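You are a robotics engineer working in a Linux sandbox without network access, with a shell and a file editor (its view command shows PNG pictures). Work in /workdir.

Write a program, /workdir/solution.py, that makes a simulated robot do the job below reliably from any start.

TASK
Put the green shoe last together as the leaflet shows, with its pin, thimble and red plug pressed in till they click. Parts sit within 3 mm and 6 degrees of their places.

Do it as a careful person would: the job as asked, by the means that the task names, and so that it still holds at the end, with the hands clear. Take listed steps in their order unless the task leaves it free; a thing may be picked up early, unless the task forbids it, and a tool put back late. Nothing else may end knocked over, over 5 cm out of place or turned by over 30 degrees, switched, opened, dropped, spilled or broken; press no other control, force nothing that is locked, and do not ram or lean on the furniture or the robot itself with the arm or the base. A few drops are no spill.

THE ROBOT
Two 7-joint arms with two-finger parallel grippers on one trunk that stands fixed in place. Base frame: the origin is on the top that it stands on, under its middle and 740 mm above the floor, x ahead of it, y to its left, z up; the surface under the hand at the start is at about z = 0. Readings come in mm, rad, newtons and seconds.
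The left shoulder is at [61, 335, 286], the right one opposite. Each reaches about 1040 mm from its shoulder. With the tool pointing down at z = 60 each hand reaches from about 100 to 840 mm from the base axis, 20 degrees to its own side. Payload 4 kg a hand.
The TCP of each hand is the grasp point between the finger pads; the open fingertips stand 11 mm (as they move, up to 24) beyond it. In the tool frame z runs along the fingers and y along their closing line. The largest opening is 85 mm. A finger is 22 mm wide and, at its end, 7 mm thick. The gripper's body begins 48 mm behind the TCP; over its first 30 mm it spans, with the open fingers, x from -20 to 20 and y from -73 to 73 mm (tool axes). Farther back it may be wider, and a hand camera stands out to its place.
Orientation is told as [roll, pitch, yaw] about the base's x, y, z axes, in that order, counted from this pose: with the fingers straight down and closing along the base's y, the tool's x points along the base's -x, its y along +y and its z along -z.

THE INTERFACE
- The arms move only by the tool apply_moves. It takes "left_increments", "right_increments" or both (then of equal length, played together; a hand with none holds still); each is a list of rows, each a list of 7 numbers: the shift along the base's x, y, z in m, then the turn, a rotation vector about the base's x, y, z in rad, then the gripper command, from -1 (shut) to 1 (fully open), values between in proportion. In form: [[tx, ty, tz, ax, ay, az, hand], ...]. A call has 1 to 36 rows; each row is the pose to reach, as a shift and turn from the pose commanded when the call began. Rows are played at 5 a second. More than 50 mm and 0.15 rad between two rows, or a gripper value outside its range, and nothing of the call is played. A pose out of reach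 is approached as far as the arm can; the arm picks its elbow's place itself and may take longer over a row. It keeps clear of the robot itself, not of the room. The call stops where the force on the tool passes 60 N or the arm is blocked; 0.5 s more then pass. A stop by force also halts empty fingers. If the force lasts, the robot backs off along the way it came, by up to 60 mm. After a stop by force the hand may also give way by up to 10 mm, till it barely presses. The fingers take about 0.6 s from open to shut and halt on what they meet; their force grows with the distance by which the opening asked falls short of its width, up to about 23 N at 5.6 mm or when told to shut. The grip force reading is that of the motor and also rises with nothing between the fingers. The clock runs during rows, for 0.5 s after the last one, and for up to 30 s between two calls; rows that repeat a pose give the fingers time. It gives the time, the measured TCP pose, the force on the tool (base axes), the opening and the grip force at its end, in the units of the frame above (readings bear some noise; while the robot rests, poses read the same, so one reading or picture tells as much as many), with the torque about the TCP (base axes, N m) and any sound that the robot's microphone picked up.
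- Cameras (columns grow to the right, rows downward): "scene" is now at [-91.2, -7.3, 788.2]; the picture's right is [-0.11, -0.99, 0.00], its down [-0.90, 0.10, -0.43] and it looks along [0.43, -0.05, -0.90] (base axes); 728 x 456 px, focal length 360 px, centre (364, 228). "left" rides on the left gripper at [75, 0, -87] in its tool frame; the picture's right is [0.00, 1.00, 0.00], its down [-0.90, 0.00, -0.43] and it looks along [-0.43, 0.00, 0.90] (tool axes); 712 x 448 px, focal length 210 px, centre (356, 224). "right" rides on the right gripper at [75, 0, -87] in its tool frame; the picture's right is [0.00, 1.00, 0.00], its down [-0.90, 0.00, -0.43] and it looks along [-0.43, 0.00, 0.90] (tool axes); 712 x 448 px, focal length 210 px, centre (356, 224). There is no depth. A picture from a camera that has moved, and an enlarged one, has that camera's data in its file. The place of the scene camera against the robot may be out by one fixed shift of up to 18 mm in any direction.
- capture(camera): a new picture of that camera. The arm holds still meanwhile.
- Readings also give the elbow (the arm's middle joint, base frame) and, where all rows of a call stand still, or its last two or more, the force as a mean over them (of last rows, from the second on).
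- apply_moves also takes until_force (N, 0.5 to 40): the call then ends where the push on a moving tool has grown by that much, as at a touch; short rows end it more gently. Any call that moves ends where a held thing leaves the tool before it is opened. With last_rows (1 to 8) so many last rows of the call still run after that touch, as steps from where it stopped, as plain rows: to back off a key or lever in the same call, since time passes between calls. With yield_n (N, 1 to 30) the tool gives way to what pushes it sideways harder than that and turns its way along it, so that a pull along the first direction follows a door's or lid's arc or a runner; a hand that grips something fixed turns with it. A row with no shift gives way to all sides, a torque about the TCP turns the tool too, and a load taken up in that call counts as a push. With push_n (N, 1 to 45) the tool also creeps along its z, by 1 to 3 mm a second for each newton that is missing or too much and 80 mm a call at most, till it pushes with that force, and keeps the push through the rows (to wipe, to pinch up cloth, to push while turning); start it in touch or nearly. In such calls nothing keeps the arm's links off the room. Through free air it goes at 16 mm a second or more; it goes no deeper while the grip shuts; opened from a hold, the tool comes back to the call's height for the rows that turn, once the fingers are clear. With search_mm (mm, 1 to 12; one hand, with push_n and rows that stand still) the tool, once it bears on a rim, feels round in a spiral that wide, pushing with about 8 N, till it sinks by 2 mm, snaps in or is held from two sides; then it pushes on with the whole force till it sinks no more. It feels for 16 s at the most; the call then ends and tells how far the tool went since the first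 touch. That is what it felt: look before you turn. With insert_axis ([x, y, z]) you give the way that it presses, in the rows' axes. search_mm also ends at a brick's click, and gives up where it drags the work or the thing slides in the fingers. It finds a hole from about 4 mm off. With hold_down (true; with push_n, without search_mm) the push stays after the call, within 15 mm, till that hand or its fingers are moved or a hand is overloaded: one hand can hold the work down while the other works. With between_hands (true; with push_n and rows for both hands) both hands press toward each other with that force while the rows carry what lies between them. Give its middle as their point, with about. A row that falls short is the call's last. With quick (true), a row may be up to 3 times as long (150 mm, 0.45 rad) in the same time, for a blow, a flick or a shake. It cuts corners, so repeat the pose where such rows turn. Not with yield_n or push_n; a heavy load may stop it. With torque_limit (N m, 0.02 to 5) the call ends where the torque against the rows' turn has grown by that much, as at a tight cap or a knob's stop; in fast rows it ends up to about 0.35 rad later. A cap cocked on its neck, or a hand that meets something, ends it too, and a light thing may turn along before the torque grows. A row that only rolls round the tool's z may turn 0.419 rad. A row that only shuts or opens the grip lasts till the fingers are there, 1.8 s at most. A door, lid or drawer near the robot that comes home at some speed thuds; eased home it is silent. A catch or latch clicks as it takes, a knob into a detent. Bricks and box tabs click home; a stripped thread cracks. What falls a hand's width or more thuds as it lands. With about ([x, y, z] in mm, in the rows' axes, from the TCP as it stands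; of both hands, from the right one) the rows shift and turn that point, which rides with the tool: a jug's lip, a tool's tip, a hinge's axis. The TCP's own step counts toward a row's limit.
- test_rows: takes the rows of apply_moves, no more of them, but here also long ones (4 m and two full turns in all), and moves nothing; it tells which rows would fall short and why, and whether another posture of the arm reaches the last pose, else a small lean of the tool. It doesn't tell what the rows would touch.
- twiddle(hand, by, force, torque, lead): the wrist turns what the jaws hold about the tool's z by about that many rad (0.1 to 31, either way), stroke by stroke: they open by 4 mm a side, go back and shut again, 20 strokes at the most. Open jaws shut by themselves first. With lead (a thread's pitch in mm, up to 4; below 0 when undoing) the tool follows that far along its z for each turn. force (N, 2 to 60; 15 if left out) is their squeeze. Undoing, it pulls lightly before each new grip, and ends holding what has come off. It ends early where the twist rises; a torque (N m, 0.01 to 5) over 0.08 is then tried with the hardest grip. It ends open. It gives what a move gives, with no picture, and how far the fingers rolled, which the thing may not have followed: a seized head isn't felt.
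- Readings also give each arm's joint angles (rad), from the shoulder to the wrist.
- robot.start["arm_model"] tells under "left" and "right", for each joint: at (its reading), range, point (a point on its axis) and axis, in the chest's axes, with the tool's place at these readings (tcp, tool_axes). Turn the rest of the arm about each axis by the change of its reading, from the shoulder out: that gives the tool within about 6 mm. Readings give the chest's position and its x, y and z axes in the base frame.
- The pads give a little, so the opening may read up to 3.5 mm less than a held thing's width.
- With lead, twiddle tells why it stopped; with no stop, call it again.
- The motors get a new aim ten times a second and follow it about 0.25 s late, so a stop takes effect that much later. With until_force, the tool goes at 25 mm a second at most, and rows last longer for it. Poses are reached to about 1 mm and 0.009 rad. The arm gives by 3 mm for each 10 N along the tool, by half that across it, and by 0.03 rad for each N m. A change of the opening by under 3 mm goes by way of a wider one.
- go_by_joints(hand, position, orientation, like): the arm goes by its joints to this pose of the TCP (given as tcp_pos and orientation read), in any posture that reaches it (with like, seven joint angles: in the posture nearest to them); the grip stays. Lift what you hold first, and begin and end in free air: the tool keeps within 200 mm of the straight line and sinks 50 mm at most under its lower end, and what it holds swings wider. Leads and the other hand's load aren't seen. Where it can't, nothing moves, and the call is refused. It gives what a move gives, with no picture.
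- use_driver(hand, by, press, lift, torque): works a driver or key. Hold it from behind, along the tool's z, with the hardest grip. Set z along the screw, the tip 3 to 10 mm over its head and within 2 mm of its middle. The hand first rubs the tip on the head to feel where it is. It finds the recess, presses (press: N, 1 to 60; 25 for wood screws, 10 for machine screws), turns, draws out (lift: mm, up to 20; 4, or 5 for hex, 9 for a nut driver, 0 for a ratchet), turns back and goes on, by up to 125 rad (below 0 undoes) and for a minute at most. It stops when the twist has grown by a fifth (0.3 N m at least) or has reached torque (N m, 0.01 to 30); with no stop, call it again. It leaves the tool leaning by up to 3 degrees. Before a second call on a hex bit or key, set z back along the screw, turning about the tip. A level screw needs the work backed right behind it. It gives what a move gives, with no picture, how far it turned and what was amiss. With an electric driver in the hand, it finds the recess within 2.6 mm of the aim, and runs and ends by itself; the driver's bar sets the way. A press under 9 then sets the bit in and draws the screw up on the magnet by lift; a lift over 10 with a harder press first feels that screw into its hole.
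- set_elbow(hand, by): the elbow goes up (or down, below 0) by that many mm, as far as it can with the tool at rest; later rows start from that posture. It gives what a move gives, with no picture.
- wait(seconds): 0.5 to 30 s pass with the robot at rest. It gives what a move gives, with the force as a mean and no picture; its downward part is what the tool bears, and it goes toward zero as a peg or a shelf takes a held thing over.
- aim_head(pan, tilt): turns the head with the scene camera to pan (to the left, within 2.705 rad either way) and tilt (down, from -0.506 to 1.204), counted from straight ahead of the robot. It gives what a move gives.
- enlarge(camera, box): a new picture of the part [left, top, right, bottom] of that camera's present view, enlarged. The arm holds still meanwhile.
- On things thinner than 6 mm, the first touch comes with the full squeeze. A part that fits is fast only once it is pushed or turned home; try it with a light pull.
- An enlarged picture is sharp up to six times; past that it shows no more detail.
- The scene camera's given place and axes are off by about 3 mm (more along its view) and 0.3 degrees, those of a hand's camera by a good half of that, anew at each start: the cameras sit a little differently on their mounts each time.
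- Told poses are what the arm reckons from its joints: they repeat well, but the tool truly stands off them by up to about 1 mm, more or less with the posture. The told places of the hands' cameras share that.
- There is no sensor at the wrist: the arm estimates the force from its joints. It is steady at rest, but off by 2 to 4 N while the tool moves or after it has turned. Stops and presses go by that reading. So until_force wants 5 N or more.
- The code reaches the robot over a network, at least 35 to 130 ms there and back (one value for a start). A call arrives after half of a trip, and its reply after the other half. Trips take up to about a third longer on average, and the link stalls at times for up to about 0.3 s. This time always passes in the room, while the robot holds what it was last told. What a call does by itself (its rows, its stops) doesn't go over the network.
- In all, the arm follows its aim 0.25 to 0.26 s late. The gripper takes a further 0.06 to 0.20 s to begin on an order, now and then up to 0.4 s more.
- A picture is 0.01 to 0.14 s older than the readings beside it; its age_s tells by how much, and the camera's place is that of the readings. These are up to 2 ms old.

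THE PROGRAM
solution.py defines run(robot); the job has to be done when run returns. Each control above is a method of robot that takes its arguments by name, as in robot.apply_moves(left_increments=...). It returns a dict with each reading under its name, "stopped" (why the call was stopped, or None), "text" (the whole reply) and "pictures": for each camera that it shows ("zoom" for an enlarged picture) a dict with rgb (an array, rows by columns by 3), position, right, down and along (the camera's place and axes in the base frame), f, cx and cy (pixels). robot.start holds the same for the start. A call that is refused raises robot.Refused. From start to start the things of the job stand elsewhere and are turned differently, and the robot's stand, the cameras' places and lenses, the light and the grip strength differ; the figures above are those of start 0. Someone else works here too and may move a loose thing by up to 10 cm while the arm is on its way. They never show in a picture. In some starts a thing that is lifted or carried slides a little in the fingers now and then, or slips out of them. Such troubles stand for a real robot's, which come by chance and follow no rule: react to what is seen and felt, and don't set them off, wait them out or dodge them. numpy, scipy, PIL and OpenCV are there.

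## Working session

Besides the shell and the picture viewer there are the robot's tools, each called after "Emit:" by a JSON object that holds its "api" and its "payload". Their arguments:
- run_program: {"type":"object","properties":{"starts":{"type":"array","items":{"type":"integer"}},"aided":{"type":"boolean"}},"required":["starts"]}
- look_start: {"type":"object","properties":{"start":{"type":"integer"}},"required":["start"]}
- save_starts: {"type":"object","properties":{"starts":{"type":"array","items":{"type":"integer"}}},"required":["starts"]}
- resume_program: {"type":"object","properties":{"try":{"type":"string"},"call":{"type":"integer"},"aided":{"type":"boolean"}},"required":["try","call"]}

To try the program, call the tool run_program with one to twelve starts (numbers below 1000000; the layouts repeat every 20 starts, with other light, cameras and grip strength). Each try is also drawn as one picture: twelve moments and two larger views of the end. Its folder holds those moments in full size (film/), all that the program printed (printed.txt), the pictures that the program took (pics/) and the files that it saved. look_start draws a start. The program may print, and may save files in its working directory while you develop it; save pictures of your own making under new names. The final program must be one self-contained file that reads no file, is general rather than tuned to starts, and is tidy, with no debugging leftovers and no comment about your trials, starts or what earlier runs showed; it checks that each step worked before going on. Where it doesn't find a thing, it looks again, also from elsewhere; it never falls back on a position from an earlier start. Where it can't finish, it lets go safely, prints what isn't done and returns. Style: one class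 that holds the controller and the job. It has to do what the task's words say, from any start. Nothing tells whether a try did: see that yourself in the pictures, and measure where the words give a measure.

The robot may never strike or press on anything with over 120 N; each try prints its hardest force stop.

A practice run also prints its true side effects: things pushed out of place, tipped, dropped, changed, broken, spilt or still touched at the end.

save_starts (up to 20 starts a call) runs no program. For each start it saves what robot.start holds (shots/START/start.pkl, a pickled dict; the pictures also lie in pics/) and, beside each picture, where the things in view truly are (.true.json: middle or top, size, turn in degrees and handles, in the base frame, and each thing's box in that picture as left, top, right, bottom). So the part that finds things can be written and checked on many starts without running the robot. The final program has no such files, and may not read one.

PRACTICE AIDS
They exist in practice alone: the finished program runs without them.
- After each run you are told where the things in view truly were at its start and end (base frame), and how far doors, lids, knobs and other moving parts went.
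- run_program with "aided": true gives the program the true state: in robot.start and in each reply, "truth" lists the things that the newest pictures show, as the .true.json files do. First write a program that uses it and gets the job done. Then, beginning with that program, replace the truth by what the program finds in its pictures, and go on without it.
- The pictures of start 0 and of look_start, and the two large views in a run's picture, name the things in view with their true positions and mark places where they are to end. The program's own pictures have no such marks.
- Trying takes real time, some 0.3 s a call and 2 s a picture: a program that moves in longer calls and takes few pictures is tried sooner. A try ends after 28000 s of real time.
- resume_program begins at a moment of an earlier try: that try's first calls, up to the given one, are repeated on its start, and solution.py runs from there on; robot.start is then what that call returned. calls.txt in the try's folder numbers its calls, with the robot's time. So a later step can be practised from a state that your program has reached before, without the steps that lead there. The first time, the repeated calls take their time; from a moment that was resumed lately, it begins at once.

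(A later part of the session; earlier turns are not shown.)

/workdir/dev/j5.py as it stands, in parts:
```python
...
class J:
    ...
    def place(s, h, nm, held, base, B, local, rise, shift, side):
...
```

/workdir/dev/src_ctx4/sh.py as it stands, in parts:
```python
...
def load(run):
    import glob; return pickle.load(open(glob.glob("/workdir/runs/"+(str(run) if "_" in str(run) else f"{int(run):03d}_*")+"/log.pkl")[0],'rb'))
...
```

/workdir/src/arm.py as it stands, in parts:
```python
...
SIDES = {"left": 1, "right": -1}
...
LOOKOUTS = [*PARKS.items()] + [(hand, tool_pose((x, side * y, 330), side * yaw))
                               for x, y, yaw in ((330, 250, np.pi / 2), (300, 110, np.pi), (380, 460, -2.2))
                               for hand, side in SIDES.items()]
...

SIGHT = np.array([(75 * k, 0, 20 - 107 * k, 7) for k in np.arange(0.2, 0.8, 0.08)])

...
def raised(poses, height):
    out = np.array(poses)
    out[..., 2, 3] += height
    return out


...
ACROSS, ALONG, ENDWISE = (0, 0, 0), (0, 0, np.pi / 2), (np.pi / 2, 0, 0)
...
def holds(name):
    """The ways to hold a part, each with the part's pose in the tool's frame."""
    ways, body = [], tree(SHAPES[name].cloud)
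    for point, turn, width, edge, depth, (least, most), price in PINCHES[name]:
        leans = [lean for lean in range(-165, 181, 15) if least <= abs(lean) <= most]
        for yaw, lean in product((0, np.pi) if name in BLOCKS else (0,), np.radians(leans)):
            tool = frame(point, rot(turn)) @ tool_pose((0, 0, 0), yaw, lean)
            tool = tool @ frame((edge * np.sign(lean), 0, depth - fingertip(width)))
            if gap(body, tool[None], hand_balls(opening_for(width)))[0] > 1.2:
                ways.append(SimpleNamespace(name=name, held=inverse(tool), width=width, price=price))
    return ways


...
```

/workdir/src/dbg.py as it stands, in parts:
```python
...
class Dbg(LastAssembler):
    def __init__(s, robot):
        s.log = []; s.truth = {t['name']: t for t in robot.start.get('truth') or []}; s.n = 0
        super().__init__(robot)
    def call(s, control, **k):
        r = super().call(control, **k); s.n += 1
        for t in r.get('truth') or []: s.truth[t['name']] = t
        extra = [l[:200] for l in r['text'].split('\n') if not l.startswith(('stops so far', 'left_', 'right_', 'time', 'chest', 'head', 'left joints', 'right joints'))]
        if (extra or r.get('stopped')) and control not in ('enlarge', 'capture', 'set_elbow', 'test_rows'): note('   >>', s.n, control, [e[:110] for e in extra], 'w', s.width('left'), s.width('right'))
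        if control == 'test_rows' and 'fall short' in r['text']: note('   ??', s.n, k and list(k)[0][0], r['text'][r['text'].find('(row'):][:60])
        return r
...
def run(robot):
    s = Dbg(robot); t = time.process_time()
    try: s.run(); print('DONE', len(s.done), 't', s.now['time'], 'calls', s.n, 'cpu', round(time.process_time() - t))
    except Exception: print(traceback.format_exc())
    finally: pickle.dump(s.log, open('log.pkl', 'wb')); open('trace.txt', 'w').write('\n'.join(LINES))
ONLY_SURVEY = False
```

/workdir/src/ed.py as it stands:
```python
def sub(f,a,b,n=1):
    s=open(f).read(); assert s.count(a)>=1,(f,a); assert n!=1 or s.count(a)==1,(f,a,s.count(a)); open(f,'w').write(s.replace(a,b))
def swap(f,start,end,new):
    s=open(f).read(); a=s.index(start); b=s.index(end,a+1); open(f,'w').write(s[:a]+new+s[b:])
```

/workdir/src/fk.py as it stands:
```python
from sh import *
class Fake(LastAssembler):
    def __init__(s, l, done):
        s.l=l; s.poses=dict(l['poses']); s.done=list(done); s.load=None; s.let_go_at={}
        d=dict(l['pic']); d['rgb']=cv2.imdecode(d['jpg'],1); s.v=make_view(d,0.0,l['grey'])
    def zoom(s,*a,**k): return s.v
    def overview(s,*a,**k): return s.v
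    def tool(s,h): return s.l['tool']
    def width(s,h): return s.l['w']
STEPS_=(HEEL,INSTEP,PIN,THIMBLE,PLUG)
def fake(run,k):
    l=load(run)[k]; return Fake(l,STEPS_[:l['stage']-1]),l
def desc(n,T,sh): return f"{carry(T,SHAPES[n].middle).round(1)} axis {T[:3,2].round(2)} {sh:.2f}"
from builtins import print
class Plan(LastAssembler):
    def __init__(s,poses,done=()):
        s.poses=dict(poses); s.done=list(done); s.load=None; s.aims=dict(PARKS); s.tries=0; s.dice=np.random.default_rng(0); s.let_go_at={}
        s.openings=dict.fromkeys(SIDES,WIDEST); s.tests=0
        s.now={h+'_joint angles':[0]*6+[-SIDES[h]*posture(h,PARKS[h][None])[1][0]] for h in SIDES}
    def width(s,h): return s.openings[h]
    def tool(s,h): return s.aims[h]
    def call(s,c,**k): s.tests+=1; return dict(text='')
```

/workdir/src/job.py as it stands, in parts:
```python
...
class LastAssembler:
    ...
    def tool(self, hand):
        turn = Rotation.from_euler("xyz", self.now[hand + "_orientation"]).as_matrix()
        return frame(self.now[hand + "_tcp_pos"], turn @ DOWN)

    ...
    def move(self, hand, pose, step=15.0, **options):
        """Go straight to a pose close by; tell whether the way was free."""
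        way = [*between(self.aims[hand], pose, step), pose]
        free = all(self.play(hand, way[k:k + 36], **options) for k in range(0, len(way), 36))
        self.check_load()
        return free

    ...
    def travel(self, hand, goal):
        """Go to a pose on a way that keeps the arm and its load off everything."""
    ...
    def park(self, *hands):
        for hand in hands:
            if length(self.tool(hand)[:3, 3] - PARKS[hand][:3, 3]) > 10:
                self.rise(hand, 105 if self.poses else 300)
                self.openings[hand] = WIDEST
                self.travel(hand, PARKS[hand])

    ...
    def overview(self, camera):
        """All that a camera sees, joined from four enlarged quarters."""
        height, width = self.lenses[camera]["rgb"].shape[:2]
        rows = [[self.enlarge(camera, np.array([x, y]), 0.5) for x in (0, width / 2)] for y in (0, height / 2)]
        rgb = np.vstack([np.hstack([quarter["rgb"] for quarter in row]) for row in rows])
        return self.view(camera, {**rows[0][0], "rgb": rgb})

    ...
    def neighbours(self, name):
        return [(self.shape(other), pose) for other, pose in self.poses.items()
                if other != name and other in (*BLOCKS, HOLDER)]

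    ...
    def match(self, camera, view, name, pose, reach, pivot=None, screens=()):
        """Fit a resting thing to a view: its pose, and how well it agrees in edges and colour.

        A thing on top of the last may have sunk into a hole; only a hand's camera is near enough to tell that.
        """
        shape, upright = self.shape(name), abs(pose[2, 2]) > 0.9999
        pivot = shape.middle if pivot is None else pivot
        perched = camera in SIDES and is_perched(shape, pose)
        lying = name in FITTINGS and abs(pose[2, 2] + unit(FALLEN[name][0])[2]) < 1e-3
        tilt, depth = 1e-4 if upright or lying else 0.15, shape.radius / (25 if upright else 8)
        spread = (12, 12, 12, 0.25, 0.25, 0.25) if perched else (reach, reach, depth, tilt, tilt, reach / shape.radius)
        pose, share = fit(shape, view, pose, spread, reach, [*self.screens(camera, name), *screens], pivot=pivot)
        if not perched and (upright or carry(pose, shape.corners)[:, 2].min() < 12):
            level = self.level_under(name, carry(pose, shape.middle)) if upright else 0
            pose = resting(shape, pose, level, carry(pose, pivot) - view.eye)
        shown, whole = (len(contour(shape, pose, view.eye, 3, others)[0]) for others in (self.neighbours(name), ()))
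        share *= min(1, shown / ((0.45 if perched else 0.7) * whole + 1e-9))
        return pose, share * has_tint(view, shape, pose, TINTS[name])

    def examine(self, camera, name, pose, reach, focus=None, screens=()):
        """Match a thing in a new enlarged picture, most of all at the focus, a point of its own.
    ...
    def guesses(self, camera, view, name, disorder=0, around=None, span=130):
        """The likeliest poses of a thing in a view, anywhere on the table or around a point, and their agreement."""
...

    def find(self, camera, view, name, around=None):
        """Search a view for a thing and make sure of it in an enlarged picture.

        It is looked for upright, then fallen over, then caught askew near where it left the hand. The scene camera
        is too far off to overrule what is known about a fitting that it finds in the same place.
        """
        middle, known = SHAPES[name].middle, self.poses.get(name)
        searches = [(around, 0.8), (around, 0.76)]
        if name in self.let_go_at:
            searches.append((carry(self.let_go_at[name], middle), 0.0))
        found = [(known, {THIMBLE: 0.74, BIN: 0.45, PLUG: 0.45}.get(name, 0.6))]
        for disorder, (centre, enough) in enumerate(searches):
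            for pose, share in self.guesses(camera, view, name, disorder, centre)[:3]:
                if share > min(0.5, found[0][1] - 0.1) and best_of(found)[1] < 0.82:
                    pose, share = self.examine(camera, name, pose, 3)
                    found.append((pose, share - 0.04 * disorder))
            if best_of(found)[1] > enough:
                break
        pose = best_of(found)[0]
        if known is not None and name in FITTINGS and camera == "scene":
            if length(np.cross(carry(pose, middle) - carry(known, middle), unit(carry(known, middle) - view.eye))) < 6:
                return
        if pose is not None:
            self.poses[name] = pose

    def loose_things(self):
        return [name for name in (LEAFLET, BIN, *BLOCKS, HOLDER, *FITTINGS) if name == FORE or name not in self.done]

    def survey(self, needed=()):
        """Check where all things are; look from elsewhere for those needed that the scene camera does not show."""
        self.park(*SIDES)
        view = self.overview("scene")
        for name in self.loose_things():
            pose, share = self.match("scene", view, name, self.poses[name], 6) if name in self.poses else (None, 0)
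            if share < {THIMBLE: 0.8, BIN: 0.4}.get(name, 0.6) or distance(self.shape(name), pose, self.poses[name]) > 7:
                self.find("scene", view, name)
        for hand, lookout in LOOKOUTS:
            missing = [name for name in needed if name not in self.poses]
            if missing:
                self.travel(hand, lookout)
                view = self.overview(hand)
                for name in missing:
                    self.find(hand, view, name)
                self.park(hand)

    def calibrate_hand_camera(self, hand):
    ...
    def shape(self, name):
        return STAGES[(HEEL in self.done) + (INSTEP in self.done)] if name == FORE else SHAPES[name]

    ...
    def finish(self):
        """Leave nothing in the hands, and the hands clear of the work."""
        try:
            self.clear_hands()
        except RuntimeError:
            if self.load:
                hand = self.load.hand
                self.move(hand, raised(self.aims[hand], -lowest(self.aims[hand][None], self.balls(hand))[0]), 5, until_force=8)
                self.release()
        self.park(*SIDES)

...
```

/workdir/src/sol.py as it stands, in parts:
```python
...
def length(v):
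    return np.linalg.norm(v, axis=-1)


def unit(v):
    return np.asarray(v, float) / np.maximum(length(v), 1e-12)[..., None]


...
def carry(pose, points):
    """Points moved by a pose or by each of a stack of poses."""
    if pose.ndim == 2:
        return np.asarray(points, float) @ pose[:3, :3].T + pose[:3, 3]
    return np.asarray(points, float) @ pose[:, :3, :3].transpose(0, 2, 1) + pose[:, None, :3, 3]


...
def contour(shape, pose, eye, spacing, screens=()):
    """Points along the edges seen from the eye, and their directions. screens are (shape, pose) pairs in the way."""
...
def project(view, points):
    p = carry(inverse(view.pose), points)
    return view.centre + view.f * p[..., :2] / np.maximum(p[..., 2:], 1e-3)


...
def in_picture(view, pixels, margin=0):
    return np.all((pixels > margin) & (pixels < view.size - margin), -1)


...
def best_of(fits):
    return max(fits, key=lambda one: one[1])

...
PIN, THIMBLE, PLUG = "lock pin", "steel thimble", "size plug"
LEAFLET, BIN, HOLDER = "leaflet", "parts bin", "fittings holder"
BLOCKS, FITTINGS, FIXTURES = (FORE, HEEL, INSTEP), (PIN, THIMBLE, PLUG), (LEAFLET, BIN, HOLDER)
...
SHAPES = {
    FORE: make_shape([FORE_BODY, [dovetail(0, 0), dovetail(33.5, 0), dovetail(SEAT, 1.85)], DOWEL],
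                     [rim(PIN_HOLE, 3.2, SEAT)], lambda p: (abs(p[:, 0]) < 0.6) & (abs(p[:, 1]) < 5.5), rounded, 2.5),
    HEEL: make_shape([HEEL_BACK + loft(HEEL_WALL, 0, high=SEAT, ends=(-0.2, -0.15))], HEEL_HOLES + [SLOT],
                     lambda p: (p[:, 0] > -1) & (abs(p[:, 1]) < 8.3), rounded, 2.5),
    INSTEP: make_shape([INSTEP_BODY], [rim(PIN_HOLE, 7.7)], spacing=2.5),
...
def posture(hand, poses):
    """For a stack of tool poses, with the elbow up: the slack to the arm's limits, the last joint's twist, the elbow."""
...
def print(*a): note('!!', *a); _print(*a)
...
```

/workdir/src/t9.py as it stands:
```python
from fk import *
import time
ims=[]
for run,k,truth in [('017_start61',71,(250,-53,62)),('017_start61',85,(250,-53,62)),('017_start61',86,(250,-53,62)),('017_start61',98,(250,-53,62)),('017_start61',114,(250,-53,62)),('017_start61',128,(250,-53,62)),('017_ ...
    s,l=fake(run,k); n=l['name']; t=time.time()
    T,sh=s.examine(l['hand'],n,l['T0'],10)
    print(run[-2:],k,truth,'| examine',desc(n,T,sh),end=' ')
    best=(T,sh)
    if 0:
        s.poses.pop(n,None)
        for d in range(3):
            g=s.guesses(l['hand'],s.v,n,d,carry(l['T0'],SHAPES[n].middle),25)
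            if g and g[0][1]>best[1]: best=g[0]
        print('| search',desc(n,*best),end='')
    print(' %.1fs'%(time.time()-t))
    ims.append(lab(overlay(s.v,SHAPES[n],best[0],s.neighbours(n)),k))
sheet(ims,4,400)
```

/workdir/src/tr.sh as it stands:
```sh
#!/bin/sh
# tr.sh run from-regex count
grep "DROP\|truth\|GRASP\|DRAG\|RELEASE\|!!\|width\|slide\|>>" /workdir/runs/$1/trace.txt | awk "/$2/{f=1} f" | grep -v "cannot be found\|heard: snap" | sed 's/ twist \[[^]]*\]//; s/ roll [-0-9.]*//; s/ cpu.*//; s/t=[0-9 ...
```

View /tmp/s.png

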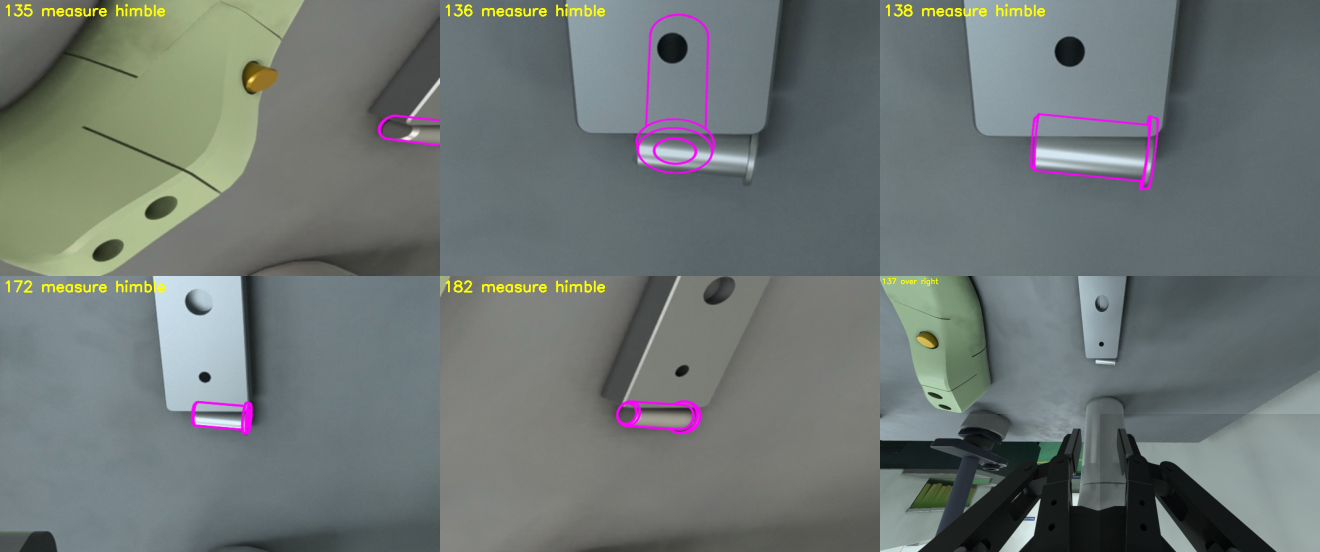

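```bash
cd /workdir/src; cp job.py job_021.py.bak; python3 - <<'E'
from ed import *
sub('job.py','''        return [(self.shape(other), pose) for other, pose in self.poses.items()
                if other != name and other in (*BLOCKS, HOLDER)]''','''        return [(self.shape(other), pose) for other, pose in self.poses.items() if other not in (name, LEAFLET, BIN)]''')
sub('job.py','''        shown, whole = (len(contour(shape, pose, view.eye, 3, others)[0]) for others in (self.neighbours(name), ()))
        share *= min(1, shown / ((0.45 if perched else 0.7) * whole + 1e-9))
''','''        shown, whole = (contour(shape, pose, view.eye, 3, others)[0] for others in (self.neighbours(name), ()))
        if name in FITTINGS:
            shown = shown[in_picture(view, project(view, shown))]
        share *= min(1, len(shown) / ((0.45 if perched else 0.7) * len(whole) + 1e-9))
''')
swap('job.py','    def find(self','    def loose_things','''    def find(self, camera, view, name, around=None):
        """Search a view for a thing and make sure of it in an enlarged picture; give the best match, however poor.

        It is looked for upright, then fallen over, then caught askew near where it left the hand. The scene camera
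        is too far off to overrule what is known about a fitting that it finds in the same place.
        """
        middle, least = SHAPES[name].middle, {THIMBLE: 0.74, BIN: 0.45, PLUG: 0.45}.get(name, 0.6)
        searches, found = [(around, 0.8), (around, 0.76)], [(None, 0.0)]
        if name in self.let_go_at:
            searches.append((carry(self.let_go_at[name], middle), 0.0))
        for disorder, (centre, enough) in enumerate(searches):
            for pose, share in self.guesses(camera, view, name, disorder, centre)[:3]:
                if share > min(0.5, least - 0.1) and best_of(found)[1] < 0.82:
                    pose, share = self.examine(camera, name, pose, 3)
                    found.append((pose, share - 0.04 * disorder))
            if best_of(found)[1] > enough:
                break
        pose, share = best_of(found)
        if share > least and name in self.poses and name in FITTINGS and camera == "scene":
            known = carry(self.poses[name], middle)
            if length(np.cross(carry(pose, middle) - known, unit(known - view.eye))) < 6:
                return self.poses[name], share
        if share > least:
            self.poses[name] = pose
        return pose, share

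''')
sub('job.py','''        for hand, lookout in LOOKOUTS:
            missing = [name for name in needed if name not in self.poses]
            if missing:
                self.travel(hand, lookout)
                view = self.overview(hand)
                for name in missing:
                    self.find(hand, view, name)
                self.park(hand)
''','''        hunches = dict.fromkeys(needed, (None, 0.58))
        for hand, lookout in LOOKOUTS:
            missing = [name for name in needed if name not in self.poses]
            if missing:
                self.travel(hand, lookout)
                view = self.overview(hand)
                for name in missing:
                    hunches[name] = best_of([hunches[name], self.find(hand, view, name)])
                self.park(hand)
        self.poses = {name: pose for name, (pose, _) in hunches.items() if pose is not None} | self.poses
''')
sub('job.py','''                hand = self.load.hand
                self.move(hand, raised(self.aims[hand], -lowest''','''                hand, self.load.sag = self.load.hand, 0.0
                self.move(hand, raised(self.aims[hand], -lowest''')
sub('arm.py','for yaw, lean in product((0, np.pi) if name in BLOCKS else (0,), np.radians(leans)):','for yaw, lean in product((0, np.pi) if name in BLOCKS or turn == ENDWISE else (0,), np.radians(leans)):')
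sub('arm.py','SIGHT = np.array([(75 * k, 0, 20 - 107 * k, 7) for k in np.arange(0.2, 0.8, 0.08)])','''# The lines, as balls in the tool's frame, along which the hand's camera looks at a part as it comes down to it.
SIGHT = np.array([(75 * k, 0, 20 - 107 * k, 7) for k in np.arange(0.2, 0.8, 0.08)]
                 + [(75 * k, 0, 20 - 210 * k, 5) for k in np.arange(0.12, 0.4, 0.04)])''')
sub('dbg.py',"        for t in r.get('truth') or []: s.truth[t['name']] = t\n","""        for t in r.get('truth') or []: s.truth[t['name']] = t
        if control in ('apply_moves', 'set_elbow', 'go_by_joints'):
            s.joints.append((s.n, control, {h: (s.tool(h), np.array(s.now[h + '_joint angles']), np.array(s.now[h + '_elbow'])) for h in SIDES}, s.poses.get(BIN)))
""")
sub('dbg.py',"s.log = [];","s.log = []; s.joints = [];")
sub('dbg.py',"finally: pickle.dump(s.log, open('log.pkl', 'wb'));","finally: pickle.dump(s.log, open('log.pkl', 'wb')); pickle.dump(s.joints, open('joints.pkl', 'wb'));")
sub('dbg.py',"'chest', 'head', 'left joints'","'chest', 'head', 'hardest', 'left joints'")
E
./mk.sh; python3 t9.py 2>&1 | tail -12; timeout 500 python3 plan1.py "range(6)" | cut -c1-200 | tail -12; ./mkx.sh x4.py "VICTIMS = FITTINGS; WHEN = (1,1,2,2,3,4,5); SEED = 0"
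```

```text
61 71 (250, -53, 62) | examine [249.9 -53.5  60.3] axis [-0.25 -0.55  0.79] 0.95  2.2s
61 85 (250, -53, 62) | examine [247.8 -53.8  60.5] axis [-0.27 -0.53  0.8 ] 0.94  1.9s
61 86 (250, -53, 62) | examine [247.6 -53.4  61.2] axis [-0.26 -0.54  0.8 ] 0.98  1.9s
61 98 (250, -53, 62) | examine [250.  -53.9  59.3] axis [-0.27 -0.54  0.8 ] 0.95  2.0s
61 114 (250, -53, 62) | examine [249.9 -53.8  60.4] axis [-0.27 -0.55  0.79] 0.98  2.0s
61 128 (250, -53, 62) | examine [249.5 -53.3  60.8] axis [-0.26 -0.55  0.79] 0.93  2.1s
61 144 (250, -53, 62) | examine [250.5 -53.8  59.6] axis [-0.26 -0.54  0.8 ] 0.94  1.9s
62 132 (245, 3, 82) | examine [242.3   3.4  82.8] axis [-0.51 -0.25  0.82] 0.81  2.1s
62 134 (245, 3, 82) | examine [239.3   2.2  89.4] axis [-0.52 -0.33  0.79] 0.83  2.1s
60 112 (387, 11, 7) | examine [386.5  12.2   7. ] axis [-0.68  0.74 -0.  ] 0.92  1.3s
60 113 (387, 11, 7) | examine [386.5  12.2   7. ] axis [-0.67  0.74 -0.  ] 0.97  1.3s
0 OK fore l w76 t0 down | heel l w59 t15 IN | bloc r w48 t0 IN | pin r w13 t0 IN | thim r w18 t0 IN | plug r w14 t-15 IN (5s 33t)
1 OK heel l w59 t0 IN | bloc l w48 t-15 IN | pin r w13 t0 IN | thim r w18 t-15 IN | plug r w14 t0 IN (2s 30t)
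2 OK fore l w76 t0 down | heel l w59 t0 IN | bloc l w48 t0 IN | pin r w13 t15 IN | thim r w18 t0 IN | plug r w14 t0 IN (4s 33t)
3 OK fore r w76 t-30 down | heel l w59 t0 IN | bloc l w48 t-15 down | bloc l w48 t0 IN | pin r w13 t0 IN | thim r w18 t0 IN | plug r w14 t-30 IN (24s 38t)
4 OK fore l w76 t0 down | heel r w59 t0 IN | bloc l w48 t-15 IN | pin r w13 t-15 IN | thim l w18 t-15 IN | plug l w14 t0 IN (6s 33t)
5 FAIL fore l w76 t0 down | heel r w59 t0 IN | bloc l w48 t-15 IN | !! the lock pin cannot be found. | !! the lock pin cannot be found. | !! the lock pin cannot be found. | !! the lock pin cannot be f
```

Emit:
{"api": "run_program", "payload": {"starts": [82,86,89,94,95,96,97,98], "aided": true}}

```text
start 82: the program ran to its end; ended at 1040 s after 873 calls; force stops 0; side effects: none; picture: runs/023_start82/film.png
truly, at the start (base frame, mm): last forepart middle [177.0, -189.0, 23.0], turned 143.0 degrees; last heel part middle [180.0, -3.0, 39.0], turned 61.0 degrees; instep block middle [403.0, 193.0, 21.0], turned 112.0 degrees; lock pin middle [337.0, -200.0, 17.0], turned 35.0 degrees; steel thimble middle [310.0, -160.0, 16.0], turned 50.0 degrees; size plug middle [424.0, -311.0, 7.0], turned -179.0 degrees; leaflet middle [562.0, -129.0, 133.0], turned -87.0 degrees; parts bin middle [551.0, -575.0, 63.0], turned -94.0 degrees; fittings holder middle [326.0, -370.0, 8.0], turned -90.0 degrees
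truly, at the end (base frame, mm): last forepart middle [340.0, -46.0, 23.0], turned -61.0 degrees; last heel part middle [286.0, 44.0, 39.0], turned -61.0 degrees; instep block middle [315.0, -10.0, 57.0], turned -61.0 degrees; lock pin middle [321.0, -24.0, 41.0], turned -133.0 degrees; steel thimble middle [277.0, 67.0, 64.0], turned 59.0 degrees; size plug middle [292.0, 42.0, 74.0], turned -136.0 degrees; fittings holder middle [326.0, -370.0, 8.0], turned -90.0 degrees; parts bin middle [551.0, -575.0, 63.0], turned -94.0 degrees; leaflet middle [563.0, -129.0, 133.0], turned -87.0 degrees
Trying again: the last forepart is not where it was seen.
Trying again: the last forepart is not where it was seen.
Trying again: the lock pin is not between the fingers.
Trying again: the lock pin is not between the fingers.
Trying again: the lock pin does not go in.
Trying again: the lock pin is not between the fingers.
Trying again: the lock pin is not between the fingers.
Trying again: the lock pin does not lie as it seemed to.
Trying again: the lock pin does not lie as it seemed to.
Trying again: the steel thimble is not between the fingers.
Trying again: the steel thimble is not between the fingers.
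The shoe last is put together.
DONE 5 t 1040.1 calls 873 cpu 225

start 86: the program ran to its end; ended at 1019 s after 752 calls; force stops 0; side effects: none; picture: runs/023_start86/film.png
truly, at the start (base frame, mm): last forepart middle [325.0, -201.0, 23.0], turned -6.0 degrees; last heel part middle [207.0, 87.0, 39.0], turned -177.0 degrees; instep block middle [234.0, 203.0, 21.0], turned 84.0 degrees; lock pin middle [125.0, -182.0, 17.0], turned -46.0 degrees; steel thimble middle [236.0, 8.0, 16.0], turned -7.0 degrees; size plug middle [293.0, -14.0, 7.0], turned -135.0 degrees; leaflet middle [523.0, -80.0, 133.0], turned -90.0 degrees; fittings holder middle [276.0, -320.0, 8.0], turned -90.0 degrees; parts bin middle [501.0, -525.0, 63.0], turned -94.0 degrees
truly, at the end (base frame, mm): last forepart middle [276.0, -139.0, 23.0], turned -29.0 degrees; last heel part middle [183.0, -92.0, 39.0], turned -29.0 degrees; instep block middle [236.0, -121.0, 57.0], turned -29.0 degrees; lock pin middle [248.0, -131.0, 41.0], turned 27.0 degrees; steel thimble middle [162.0, -77.0, 64.0], turned -104.0 degrees; size plug middle [188.0, -90.0, 74.0], turned -2.0 degrees; fittings holder middle [276.0, -320.0, 8.0], turned -90.0 degrees; parts bin middle [501.0, -525.0, 63.0], turned -94.0 degrees; leaflet middle [523.0, -80.0, 133.0], turned -90.0 degrees
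Trying again: the lock pin is not between the fingers.
Trying again: the steel thimble is not where it was seen.
Trying again: the steel thimble is not between the fingers.
Trying again: the steel thimble is not between the fingers.
Trying again: the size plug is not between the fingers.
Trying again: the size plug does not lie as it seemed to.
Trying again: the size plug is not between the fingers.
The shoe last is put together.
DONE 5 t 1018.5 calls 752 cpu 267

start 89: the program ran to its end; ended at 900 s after 658 calls; force stops 0; side effects: none; picture: runs/023_start89/film.png
truly, at the start (base frame, mm): last forepart middle [144.0, -32.0, 23.0], turned -128.0 degrees; last heel part middle [193.0, 209.0, 39.0], turned 112.0 degrees; instep block middle [7.0, 172.0, 21.0], turned -63.0 degrees; lock pin middle [281.0, -169.0, 17.0], turned -74.0 degrees; steel thimble middle [74.0, -210.0, 16.0], turned -29.0 degrees; size plug middle [321.0, -160.0, 7.0], turned -34.0 degrees; leaflet middle [370.0, 85.0, 133.0], turned -93.0 degrees; parts bin middle [401.0, -425.0, 63.0], turned -94.0 degrees; fittings holder middle [176.0, -220.0, 8.0], turned -90.0 degrees
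truly, at the end (base frame, mm): last forepart middle [111.0, 12.0, 23.0], turned -137.0 degrees; last heel part middle [186.0, 87.0, 39.0], turned -137.0 degrees; instep block middle [141.0, 45.0, 57.0], turned -136.0 degrees; lock pin middle [128.0, 37.0, 41.0], turned -153.0 degrees; steel thimble middle [206.0, 102.0, 64.0], turned -77.0 degrees; size plug middle [186.0, 81.0, 74.0], turned 13.0 degrees; parts bin middle [401.0, -425.0, 63.0], turned -94.0 degrees; fittings holder middle [176.0, -220.0, 8.0], turned -90.0 degrees; leaflet middle [370.0, 85.0, 133.0], turned -93.0 degrees
Trying again: the lock pin is not between the fingers.
Trying again: the steel thimble is not between the fingers.
Trying again: the size plug is not between the fingers.
The shoe last is put together.
DONE 5 t 899.6 calls 658 cpu 178

start 94: the program ran to its end; ended at 875 s after 693 calls; force stops 0; side effects: sl plug on the floor; picture: runs/023_start94/film.png
truly, at the start (base frame, mm): last forepart middle [163.0, -20.0, 23.0], turned 149.0 degrees; last heel part middle [184.0, 202.0, 39.0], turned -27.0 degrees; instep block middle [184.0, 404.0, 21.0], turned -72.0 degrees; lock pin middle [55.0, -60.0, 17.0], turned -133.0 degrees; steel thimble middle [292.0, -173.0, 16.0], turned 52.0 degrees; size plug middle [250.0, -126.0, 7.0], turned -79.0 degrees; leaflet middle [389.0, 143.0, 133.0], turned -83.0 degrees; fittings holder middle [176.0, -220.0, 8.0], turned -90.0 degrees; parts bin middle [401.0, -425.0, 63.0], turned -94.0 degrees
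truly, at the end (base frame, mm): last forepart middle [170.0, 69.0, 23.0], turned 120.0 degrees; last heel part middle [225.0, -21.0, 39.0], turned 120.0 degrees; instep block middle [195.0, 33.0, 57.0], turned 120.0 degrees; lock pin middle [190.0, 47.0, 41.0], turned -109.0 degrees; steel thimble middle [235.0, -44.0, 64.0], turned 76.0 degrees; size plug middle [-294.0, -374.0, -733.0], turned 137.0 degrees; parts bin middle [401.0, -425.0, 63.0], turned -94.0 degrees; leaflet middle [389.0, 143.0, 133.0], turned -83.0 degrees; fittings holder middle [176.0, -220.0, 8.0], turned -90.0 degrees
Trying again: the last forepart is not where it was seen.
Trying again: the left hand was stopped on its way.
Trying again: the instep block is not between the fingers.
Trying again: the lock pin is not between the fingers.
Trying again: the steel thimble is not between the fingers.
Trying again: the size plug is not between the fingers.
Trying again: the size plug cannot be found.
Trying again: the size plug cannot be found.
Trying again: the size plug cannot be found.
Trying again: the size plug cannot be found.
Not in place: size plug.
DONE 4 t 875.1 calls 693 cpu 171

start 95: the program ran to its end; ended at 363 s after 334 calls; force stops 0; side effects: none; picture: runs/023_start95/film.png
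truly, at the start (base frame, mm): last forepart middle [291.0, -70.0, 23.0], turned -138.0 degrees; last heel part middle [376.0, 112.0, 39.0], turned -35.0 degrees; instep block middle [237.0, 247.0, 21.0], turned -25.0 degrees; lock pin middle [433.0, -138.0, 17.0], turned -152.0 degrees; steel thimble middle [461.0, -233.0, 16.0], turned -160.0 degrees; size plug middle [281.0, -226.0, 7.0], turned 82.0 degrees; leaflet middle [623.0, -80.0, 133.0], turned -90.0 degrees; fittings holder middle [376.0, -320.0, 8.0], turned -90.0 degrees; parts bin middle [601.0, -525.0, 63.0], turned -94.0 degrees
truly, at the end (base frame, mm): last forepart middle [292.0, -70.0, 23.0], turned -137.0 degrees; last heel part middle [367.0, 4.0, 39.0], turned -138.0 degrees; instep block middle [322.0, -38.0, 57.0], turned -137.0 degrees; lock pin middle [309.0, -46.0, 41.0], turned -145.0 degrees; steel thimble middle [387.0, 18.0, 64.0], turned -120.0 degrees; size plug middle [367.0, -2.0, 74.0], turned 93.0 degrees; fittings holder middle [376.0, -320.0, 8.0], turned -90.0 degrees; parts bin middle [601.0, -525.0, 63.0], turned -94.0 degrees
Trying again: the instep block is not between the fingers.
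Trying again: the lock pin is not between the fingers.
Trying again: the steel thimble is not between the fingers.
The shoe last is put together.
DONE 5 t 362.9 calls 334 cpu 57

start 96: the program ran to its end; ended at 624 s after 1223 calls; force stops 0; side effects: none; picture: runs/023_start96/film.png
truly, at the start (base frame, mm): last forepart middle [320.0, -167.0, 23.0], turned -88.0 degrees; last heel part middle [304.0, 87.0, 39.0], turned -102.0 degrees; instep block middle [171.0, -15.0, 21.0], turned -138.0 degrees; lock pin middle [406.0, -181.0, 17.0], turned -5.0 degrees; steel thimble middle [228.0, -234.0, 16.0], turned 62.0 degrees; size plug middle [428.0, -316.0, 7.0], turned -25.0 degrees; parts bin middle [551.0, -575.0, 63.0], turned -94.0 degrees; fittings holder middle [326.0, -370.0, 8.0], turned -90.0 degrees; leaflet middle [573.0, -130.0, 133.0], turned -90.0 degrees
truly, at the end (base frame, mm): last forepart middle [340.0, -46.0, 23.0], turned -91.0 degrees; last heel part middle [337.0, 60.0, 39.0], turned -89.0 degrees; instep block middle [337.0, -1.0, 57.0], turned -90.0 degrees; lock pin middle [339.0, -11.0, 61.0], turned 97.0 degrees; steel thimble middle [228.0, -234.0, 16.0], turned 62.0 degrees; size plug middle [428.0, -316.0, 7.0], turned -25.0 degrees; fittings holder middle [326.0, -370.0, 8.0], turned -90.0 degrees; parts bin middle [551.0, -575.0, 63.0], turned -94.0 degrees; leaflet middle [573.0, -130.0, 133.0], turned -90.0 degrees
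Trying again: the instep block is not where it was seen.
Trying again: the lock pin is not between the fingers.
Trying again: neither hand can get at the last forepart.
Trying again: neither hand can get at the last forepart.
Trying again: neither hand can get at the last forepart.
Trying again: neither hand can get at the last forepart.
Trying again: neither hand can get at the last forepart.
Trying again: neither hand can get at the last forepart.
Trying again: neither hand can get at the last forepart.
Trying again: neither hand can get at the last forepart.
Trying again: neither hand can get at the last forepart.
Trying again: neither hand can get at the last forepart.
Trying again: neither hand can get at the last forepart.
Trying again: neither hand can get at the last forepart.
Trying again: neither hand can get at the last forepart.
Not in place: lock pin, steel thimble, size plug.
DONE 2 t 462.0 calls 1223 cpu 154

start 97: the program ran to its end; ended at 765 s after 555 calls; force stops 0; side effects: none; picture: runs/023_start97/film.png
truly, at the start (base frame, mm): last forepart middle [263.0, -86.0, 23.0], turned -33.0 degrees; last heel part middle [274.0, 161.0, 39.0], turned 113.0 degrees; instep block middle [280.0, 333.0, 21.0], turned 92.0 degrees; steel thimble middle [462.0, -168.0, 16.0], turned -9.0 degrees; leaflet middle [497.0, 101.0, 133.0], turned -97.0 degrees; parts bin middle [501.0, -425.0, 63.0], turned -94.0 degrees; fittings holder middle [276.0, -220.0, 8.0], turned -90.0 degrees
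truly, at the end (base frame, mm): last forepart middle [238.0, -41.0, 23.0], turned -32.0 degrees; last heel part middle [147.0, 11.0, 39.0], turned -32.0 degrees; instep block middle [199.0, -21.0, 57.0], turned -31.0 degrees; lock pin middle [210.0, -31.0, 41.0], turned -1.0 degrees; steel thimble middle [127.0, 26.0, 64.0], turned -137.0 degrees; size plug middle [152.0, 12.0, 74.0], turned 132.0 degrees; parts bin middle [501.0, -425.0, 63.0], turned -94.0 degrees; fittings holder middle [276.0, -220.0, 8.0], turned -90.0 degrees; leaflet middle [506.0, 102.0, 133.0], turned -95.0 degrees
Trying again: the lock pin is not between the fingers.
Trying again: the steel thimble was not gripped well.
Trying again: the steel thimble is not between the fingers.
Trying again: the steel thimble does not lie as it seemed to.
Trying again: the size plug is not between the fingers.
Trying again: the size plug was not gripped well.
The shoe last is put together.
DONE 5 t 764.7 calls 555 cpu 202

start 98: the program ran to its end; ended at 512 s after 436 calls; force stops 0; side effects: none; picture: runs/023_start98/film.png
truly, at the start (base frame, mm): last forepart middle [337.0, -93.0, 23.0], turned 47.0 degrees; last heel part middle [282.0, 84.0, 39.0], turned 13.0 degrees; instep block middle [425.0, 67.0, 21.0], turned 3.0 degrees; lock pin middle [451.0, -142.0, 17.0], turned -29.0 degrees; steel thimble middle [181.0, -191.0, 16.0], turned 8.0 degrees; size plug middle [210.0, -235.0, 7.0], turned 72.0 degrees; leaflet middle [623.0, -80.0, 133.0], turned -90.0 degrees; fittings holder middle [376.0, -320.0, 8.0], turned -90.0 degrees
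truly, at the end (base frame, mm): last forepart middle [290.0, -98.0, 23.0], turned -61.0 degrees; last heel part middle [236.0, -6.0, 39.0], turned -61.0 degrees; instep block middle [266.0, -61.0, 57.0], turned -61.0 degrees; lock pin middle [271.0, -76.0, 41.0], turned 71.0 degrees; steel thimble middle [227.0, 17.0, 64.0], turned 27.0 degrees; size plug middle [241.0, -8.0, 74.0], turned 176.0 degrees; fittings holder middle [376.0, -320.0, 8.0], turned -90.0 degrees; parts bin middle [601.0, -525.0, 63.0], turned -94.0 degrees
Trying again: the lock pin is not between the fingers.
Trying again: the steel thimble is not between the fingers.
Trying again: the size plug is not between the fingers.
Trying again: the size plug is not where it was seen.
Trying again: the size plug is not between the fingers.
The shoe last is put together.
DONE 5 t 512.0 calls 436 cpu 75
```

```bash
cd /workdir/src; awk '/DROP lock/{f=1} f' ../runs/023_start96/trace.txt | grep -v "??" | cut -c1-150 | head -16; echo; ./tr.sh 023_start97 "DROP lock" 50; echo; ./tr.sh 023_start82 "DROP lock" 60
```

```text
   ## DROP lock pin at [ 314. -139.   91.]
!! Trying again: the lock pin is not between the fingers.
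  [226/66] measure r last fore 0.90 moved [0.1 0.4 0. ] [-0.   0.   0.5] at [ 320.5 -121.4   39.1]
  [227/67] measure r last fore 0.70 moved [ 0.6 -0.9  0. ] [-0.   0.  -0.2] at [ 321.1 -122.3   39.1]
  [228/68] inspect r lock pin 0.45 moved [ 0.   0.1 -1.6] [-0.4  0.1  0. ] at [ 314.9 -138.9   39.4]
  [234/70] measure s lock pin 0.45 moved [0.9 0.2 0. ] [-0.  0. -0.] at [ 306.  -120.    81.3]
  [235/71] measure s lock pin 0.42 moved [1.4 3.7 0.1] [ 0.   0.1 -0.4] at [ 317.  -128.9   63.2] down [ 0.99 -0.   -0.16]
  [236/72] measure s lock pin 0.41 moved [-3.9 -2.9 -1.3] [-0. -0.  0.] at [ 314.5 -127.2   77.3] down [0. 0. 1.]
  [237/73] measure s lock pin 0.55 moved [ 1.2 -1.1 -0.1] [-0.5 -0.3 -3.4] at [ 328.1 -118.8   70.7] down [ 0.99  0.01 -0.16]
  [238/74] measure s lock pin 0.94 moved [ 1.5 -1.3 -0.2] [-5.5  1.9 -0.2] at [ 309.7 -129.5   75.4] down [ 0.61 -0.06 -0.79]
   ## truth lock pin [317.0, -133.0, 62.0] [13.0, 13.0, 34.0] mine [ 310. -129.   75.]
[239] t=250.2 DRAG last forepart right [317. -46.  42.] w 60.0 tilt 0.0 [35. 35.  0.]
  [241/75] measure r last fore 0.82 moved [-1.2  1.6  0. ] [-0.  -0.   0.2] at [ 319.9 -120.7   39.1]
  [243/76] measure r last fore 0.84 moved [-0.   0.2  0. ] [-0.  0.  0.] at [ 319.9 -120.5   39.1]
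   width 60.0
  [255/78] measure s lock pin 0.42 moved [1.3 0.3 0. ] [-0. -0. -0.] at [340.6 -85.7  79.9]

 ## DROP pin at [217. -65. 103.]
!! pin is not between the fingers.
 ## truth pin [167, -127, 5] mine [ 165. -128. 6.]
[171] GRASP pin left [ 168. -134. 28.] w 13 tilt 9 down [ 0.99 -0. -0.16]
 width 12.2
[192] RELEASE pin w 12.2 tilt 11 down [-0.99 0.01 -0.16] at [290. 60. 5.]
 ## truth pin [291, 58, 5] mine [290. 60. 6.]
[206] GRASP pin right [271. 60. 29.] w 13 tilt 36 down [-0.99 -0. -0.16]
 width 12.2
 [231] slide right ['pin', (0, 0), True, 0.15, 0.03]
[232] RELEASE pin w 12.2 tilt -46 down [ 0. 0. -1.] at [236. -75. 50.]
 ## truth thimble [462, -168, 16] mine [ 462. -169. 16.]
[259] GRASP thimble right [ 462. -168. 52.] w 18 tilt -15 down [ 0. 0. -1.]
[266] RELEASE thimble w 0 tilt -15 down [-0. -0. -1.] at [ 462. -170. 16.]
!! thimble was not gripped well.
 ## truth thimble [550, -199, 8] mine [ 550. -201. 8.]
[285] GRASP thimble right [ 556. -203. 29.] w 18 tilt -4 down [ 1. 0.01 -0.07]
 width 17.7
 ## DROP thimble at [278. -11. 83.]
!! thimble is not between the fingers.
 ## truth thimble [369, -57, 8] mine [371. -59. 8.]
[325] DRAG forepart right [225. -71. 22.] w 68 tilt -15 [-25. 43. 0.]
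 width 65.9
 ## truth thimble [369, -57, 8] mine [371. -59. 8.]
[351] DRAG thimble right [359. -56. 28.] w 36 tilt -30 [-25. 43. 0.]
 width 2
 ## truth thimble [359, -5, 8] mine [342. -16. 8.]
[380] GRASP thimble left [330. -35. 28.] w 18 tilt -41 down [ 1. -0.01 -0.07]
!! thimble does not lie as it seemed to.
 ## truth thimble [359, -5, 8] mine [358. -5. 8.]
[400] GRASP thimble left [351. -28. 28.] w 18 tilt -41 down [ 1. -0.01 -0.07]
 width 17.3
[418] RELEASE thimble w 17.3 tilt 45 down [-0. 0. -1.] at [320. 60. 17.]
 ## truth thimble [323, 62, 16] mine [320. 60. 16.]
[431] GRASP thimble right [320. 60. 50.] w 18 tilt 0 down [-0. -0. -1.]
 width 18
 [455] slide right ['thimble', (0, 0), True, 0.71, 0.09]
[456] RELEASE thimble w 18 tilt 0 down [ 0. -0. -1.] at [124. 17. 73.]
 ## truth plug [155, 90, 7] mine [154. 91. 7.]
[482] GRASP plug right [154. 91. 31.] w 14 tilt 0 down [-0. -0. -1.]
 width 13.6
 ## DROP plug at [150. 7. 88.]
!! plug is not between the fingers.
 ## truth plug [152, 6, 81] mine [150. 7. 86.]
[526] GRASP plug left [151. 1. 109.] w 14 tilt -14 down [-0.24 0.08 -0.97]
[536] RELEASE plug w 0 tilt -25 down [-0.42 -0.1 -0.9 ] at [149. 5. 80.]
!! plug was not gripped well.
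!! The shoe is put together.
!! DONE 5 t 764.7 calls 555

 ## DROP pin at [318. -62. 93.]
!! pin is not between the fingers.
 ## truth pin [348, -115, 5] mine [ 346. -116. 6.]
[234] GRASP pin right [ 342. -121. 28.] w 13 tilt -9 down [ 0.99 0. -0.16]
 width 12.2
[252] RELEASE pin w 12.2 tilt -11 down [ 0.99 -0. -0.16] at [380. 120. 7.]
 ## truth pin [380, 118, 5] mine [380. 120. 6.]
[265] GRASP pin right [389. 104. 29.] w 13 tilt 36 down [ 0.99 -0. -0.16]
 width 12.2
 >> 281 apply_moves ['heard: thud', 'stopped in row 5 (right hand): the held thing left the tool; the commanded pose is now t
!! pin is not between the fingers.
 ## truth pin [175, -34, 5] mine [173. -37. 6.]
[296] GRASP pin right [190. -47. 29.] w 13 tilt -36 down [ 0.99 -0. -0.16]
 width 12.9
 [318] slide right ['pin', (0, 0), True, 1.32, 3.21]
 [323] slide right ['pin', (0, 0), True, 0.73, 3.44]
 [328] slide right ['pin', (0.9, 0), True, 0.57, 3.25]
 [333] slide right ['pin', (-0.9, 0), True, 1.57, 3.28]
 [338] slide right ['pin', (0, 0.8), True, 1.11, 3.14]
 [343] slide right ['pin', (0, -0.8), True, 0.22, 3.53]
 [348] slide right ['pin', (1.7, 0), True, 0.74, 3.62]
 [353] slide right ['pin', (-1.7, 0), True, 0.87, 2.98]
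 [358] slide right ['pin', (1, 1), True, 1.23, 3.34]
 [363] slide right ['pin', (-1, -1), True, 0.43, 3.33]
 [368] slide right ['pin', (1, -1), True, 0.46, 3.32]
 [373] slide right ['pin', (-1, 1), True, 1.94, 2.99]
!! pin does not go in.
!! pin is not between the fingers.
 ## truth pin [187, -34, 5] mine [185. -37. 6.]
[394] GRASP pin right [179. -34. 28.] w 13 tilt 9 down [ 0.99 0.01 -0.16]
 width 12.9
[413] RELEASE pin w 12.9 tilt 10 down [-0.99 -0. -0.16] at [170. 30. 6.]
 ## truth pin [173, 30, 5] mine [170. 30. 6.]
[427] GRASP pin right [179. 14. 29.] w 13 tilt -36 down [-0.99 -0. -0.16]
 width 12.2
 [453] slide right ['pin', (0, 0), True, 4.55, 1.03]
[454] RELEASE pin w 12.2 tilt 44 down [ 0.02 -0.01 -1. ] at [323. -21. 60.]
 ## truth pin [446, -5, 5] mine [444. -6. 6.]
[475] GRASP pin right [433. 9. 29.] w 13 tilt 36 down [ 0.99 0.02 -0.16]
!! pin is not between the fingers.
 ## truth pin [449, -7, 5] mine [437. -2. 14.]
[505] GRASP pin right [412. 7. 38.] w 13 tilt 30 down [ 0.7 -0.01 -0.71]
!! pin does not lie as it seemed to.
 ## truth pin [449, -7, 5] mine [437. -2. 14.]
[526] GRASP pin left [416. 5. 42.] w 13 tilt 13 down [ 0.7 -0. -0.72]
!! pin does not lie as it seemed to.
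 ## truth pin [449, -7, 5] mine [450. -8. 6.]
[539] DRAG pin right [437. 5. 27.] w 16 tilt 0 [-43. 25. 0.]
 width 15
 ## truth pin [406, 19, 5] mine [406. 20. 6.]
[562] GRASP pin right [399. 38. 29.] w 13 tilt -34 down [ 0.99 0.02 -0.16]
 width 12.9
 [585] slide right ['pin', (0, 0), True, 0.41, -0.29]
[586] RELEASE pin w 12.9 tilt 47 down [ 0. -0. -1.] at [322. -24. 53.]
 ## truth thimble [310, -160, 16] mine [ 310. -162. 16.]
[616] GRASP thimble right [ 310. -162. 50.] w 18 tilt -0 down [ 0. 0. -1.]
!! thimble is not between the fingers.
 ## truth thimble [296, -137, 8] mine [ 295. -139. 8.]
[644] GRASP thimble left [ 292. -134. 29.] w 18 tilt -4 down [ 1. 0.01 -0.07]
 width 17.1
```

```bash
cd /workdir/src; cat > jt.py <<'E'
from fk import *
import glob
for f in sorted(glob.glob(f'/workdir/runs/{sys.argv[1]}*/joints.pkl')):
    J=pickle.load(open(f,'rb')); out=[f.split('/')[-2]]
    for h in SIDES:
        q=np.array([j[2][h][1] for j in J]); e=np.array([j[2][h][2] for j in J]); T=np.array([j[2][h][0] for j in J])
        dev=length(e-posture(h,T)[2]); wall=[j[3][1,3]-251 for j in J if j[3] is not None][-1]
        out.append(f"{h[0]}: j1 {q[:,0].min():.1f}..{q[:,0].max():.1f} j2>{q[:,1].min():.1f} |j3|<{abs(q[:,2]).max():.1f} |j5|<{abs(q[:,4]).max():.1f} j6>{q[:,5].min():.2f} dev<{dev.max():.0f}" + (f" wall {(e[:,1]-wall).min():.0f}" if h=='right' else ''))
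    print(' | '.join(out), 'se', sum(j[1]=='set_elbow' for j in J))
E
python3 jt.py 023
```

```text
023_start82 | l: j1 -0.2..1.4 j2>-0.1 |j3|<1.0 |j5|<1.3 j6>0.41 dev<208 | r: j1 -0.6..1.9 j2>-0.5 |j3|<2.2 |j5|<3.0 j6>-1.45 dev<242 wall 317 se 33
023_start86 | l: j1 -0.3..2.0 j2>-0.2 |j3|<1.2 |j5|<1.8 j6>0.26 dev<139 | r: j1 -0.1..2.1 j2>-0.6 |j3|<1.3 |j5|<1.8 j6>0.41 dev<333 wall 261 se 23
023_start89 | l: j1 -0.1..1.8 j2>-0.6 |j3|<1.2 |j5|<0.7 j6>0.40 dev<228 | r: j1 -2.9..2.0 j2>-1.3 |j3|<3.1 |j5|<2.0 j6>-0.47 dev<334 wall 120 se 39
023_start94 | l: j1 -3.0..-1.2 j2>-1.0 |j3|<3.1 |j5|<1.1 j6>-0.36 dev<422 | r: j1 -0.2..1.3 j2>-0.1 |j3|<1.0 |j5|<0.4 j6>0.35 dev<100 wall 308 se 38
023_start95 | l: j1 -0.2..1.1 j2>-0.1 |j3|<1.0 |j5|<0.8 j6>0.37 dev<120 | r: j1 -0.7..1.0 j2>-0.1 |j3|<1.0 |j5|<0.5 j6>0.56 dev<137 wall 357 se 4
023_start96 | l: j1 -0.1..1.1 j2>-0.1 |j3|<0.7 |j5|<0.3 j6>0.33 dev<49 | r: j1 0.0..1.0 j2>-0.1 |j3|<0.7 |j5|<0.3 j6>0.48 dev<60 wall 478 se 0
023_start97 | l: j1 -0.7..1.2 j2>-0.1 |j3|<1.0 |j5|<1.0 j6>0.38 dev<246 | r: j1 -0.8..1.7 j2>-0.4 |j3|<1.1 |j5|<1.2 j6>0.29 dev<152 wall 214 se 14
023_start98 | l: j1 -0.1..1.3 j2>-0.1 |j3|<0.9 |j5|<0.5 j6>0.42 dev<94 | r: j1 0.1..2.1 j2>-0.5 |j3|<1.3 |j5|<0.7 j6>0.39 dev<205 wall 275 se 13
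```

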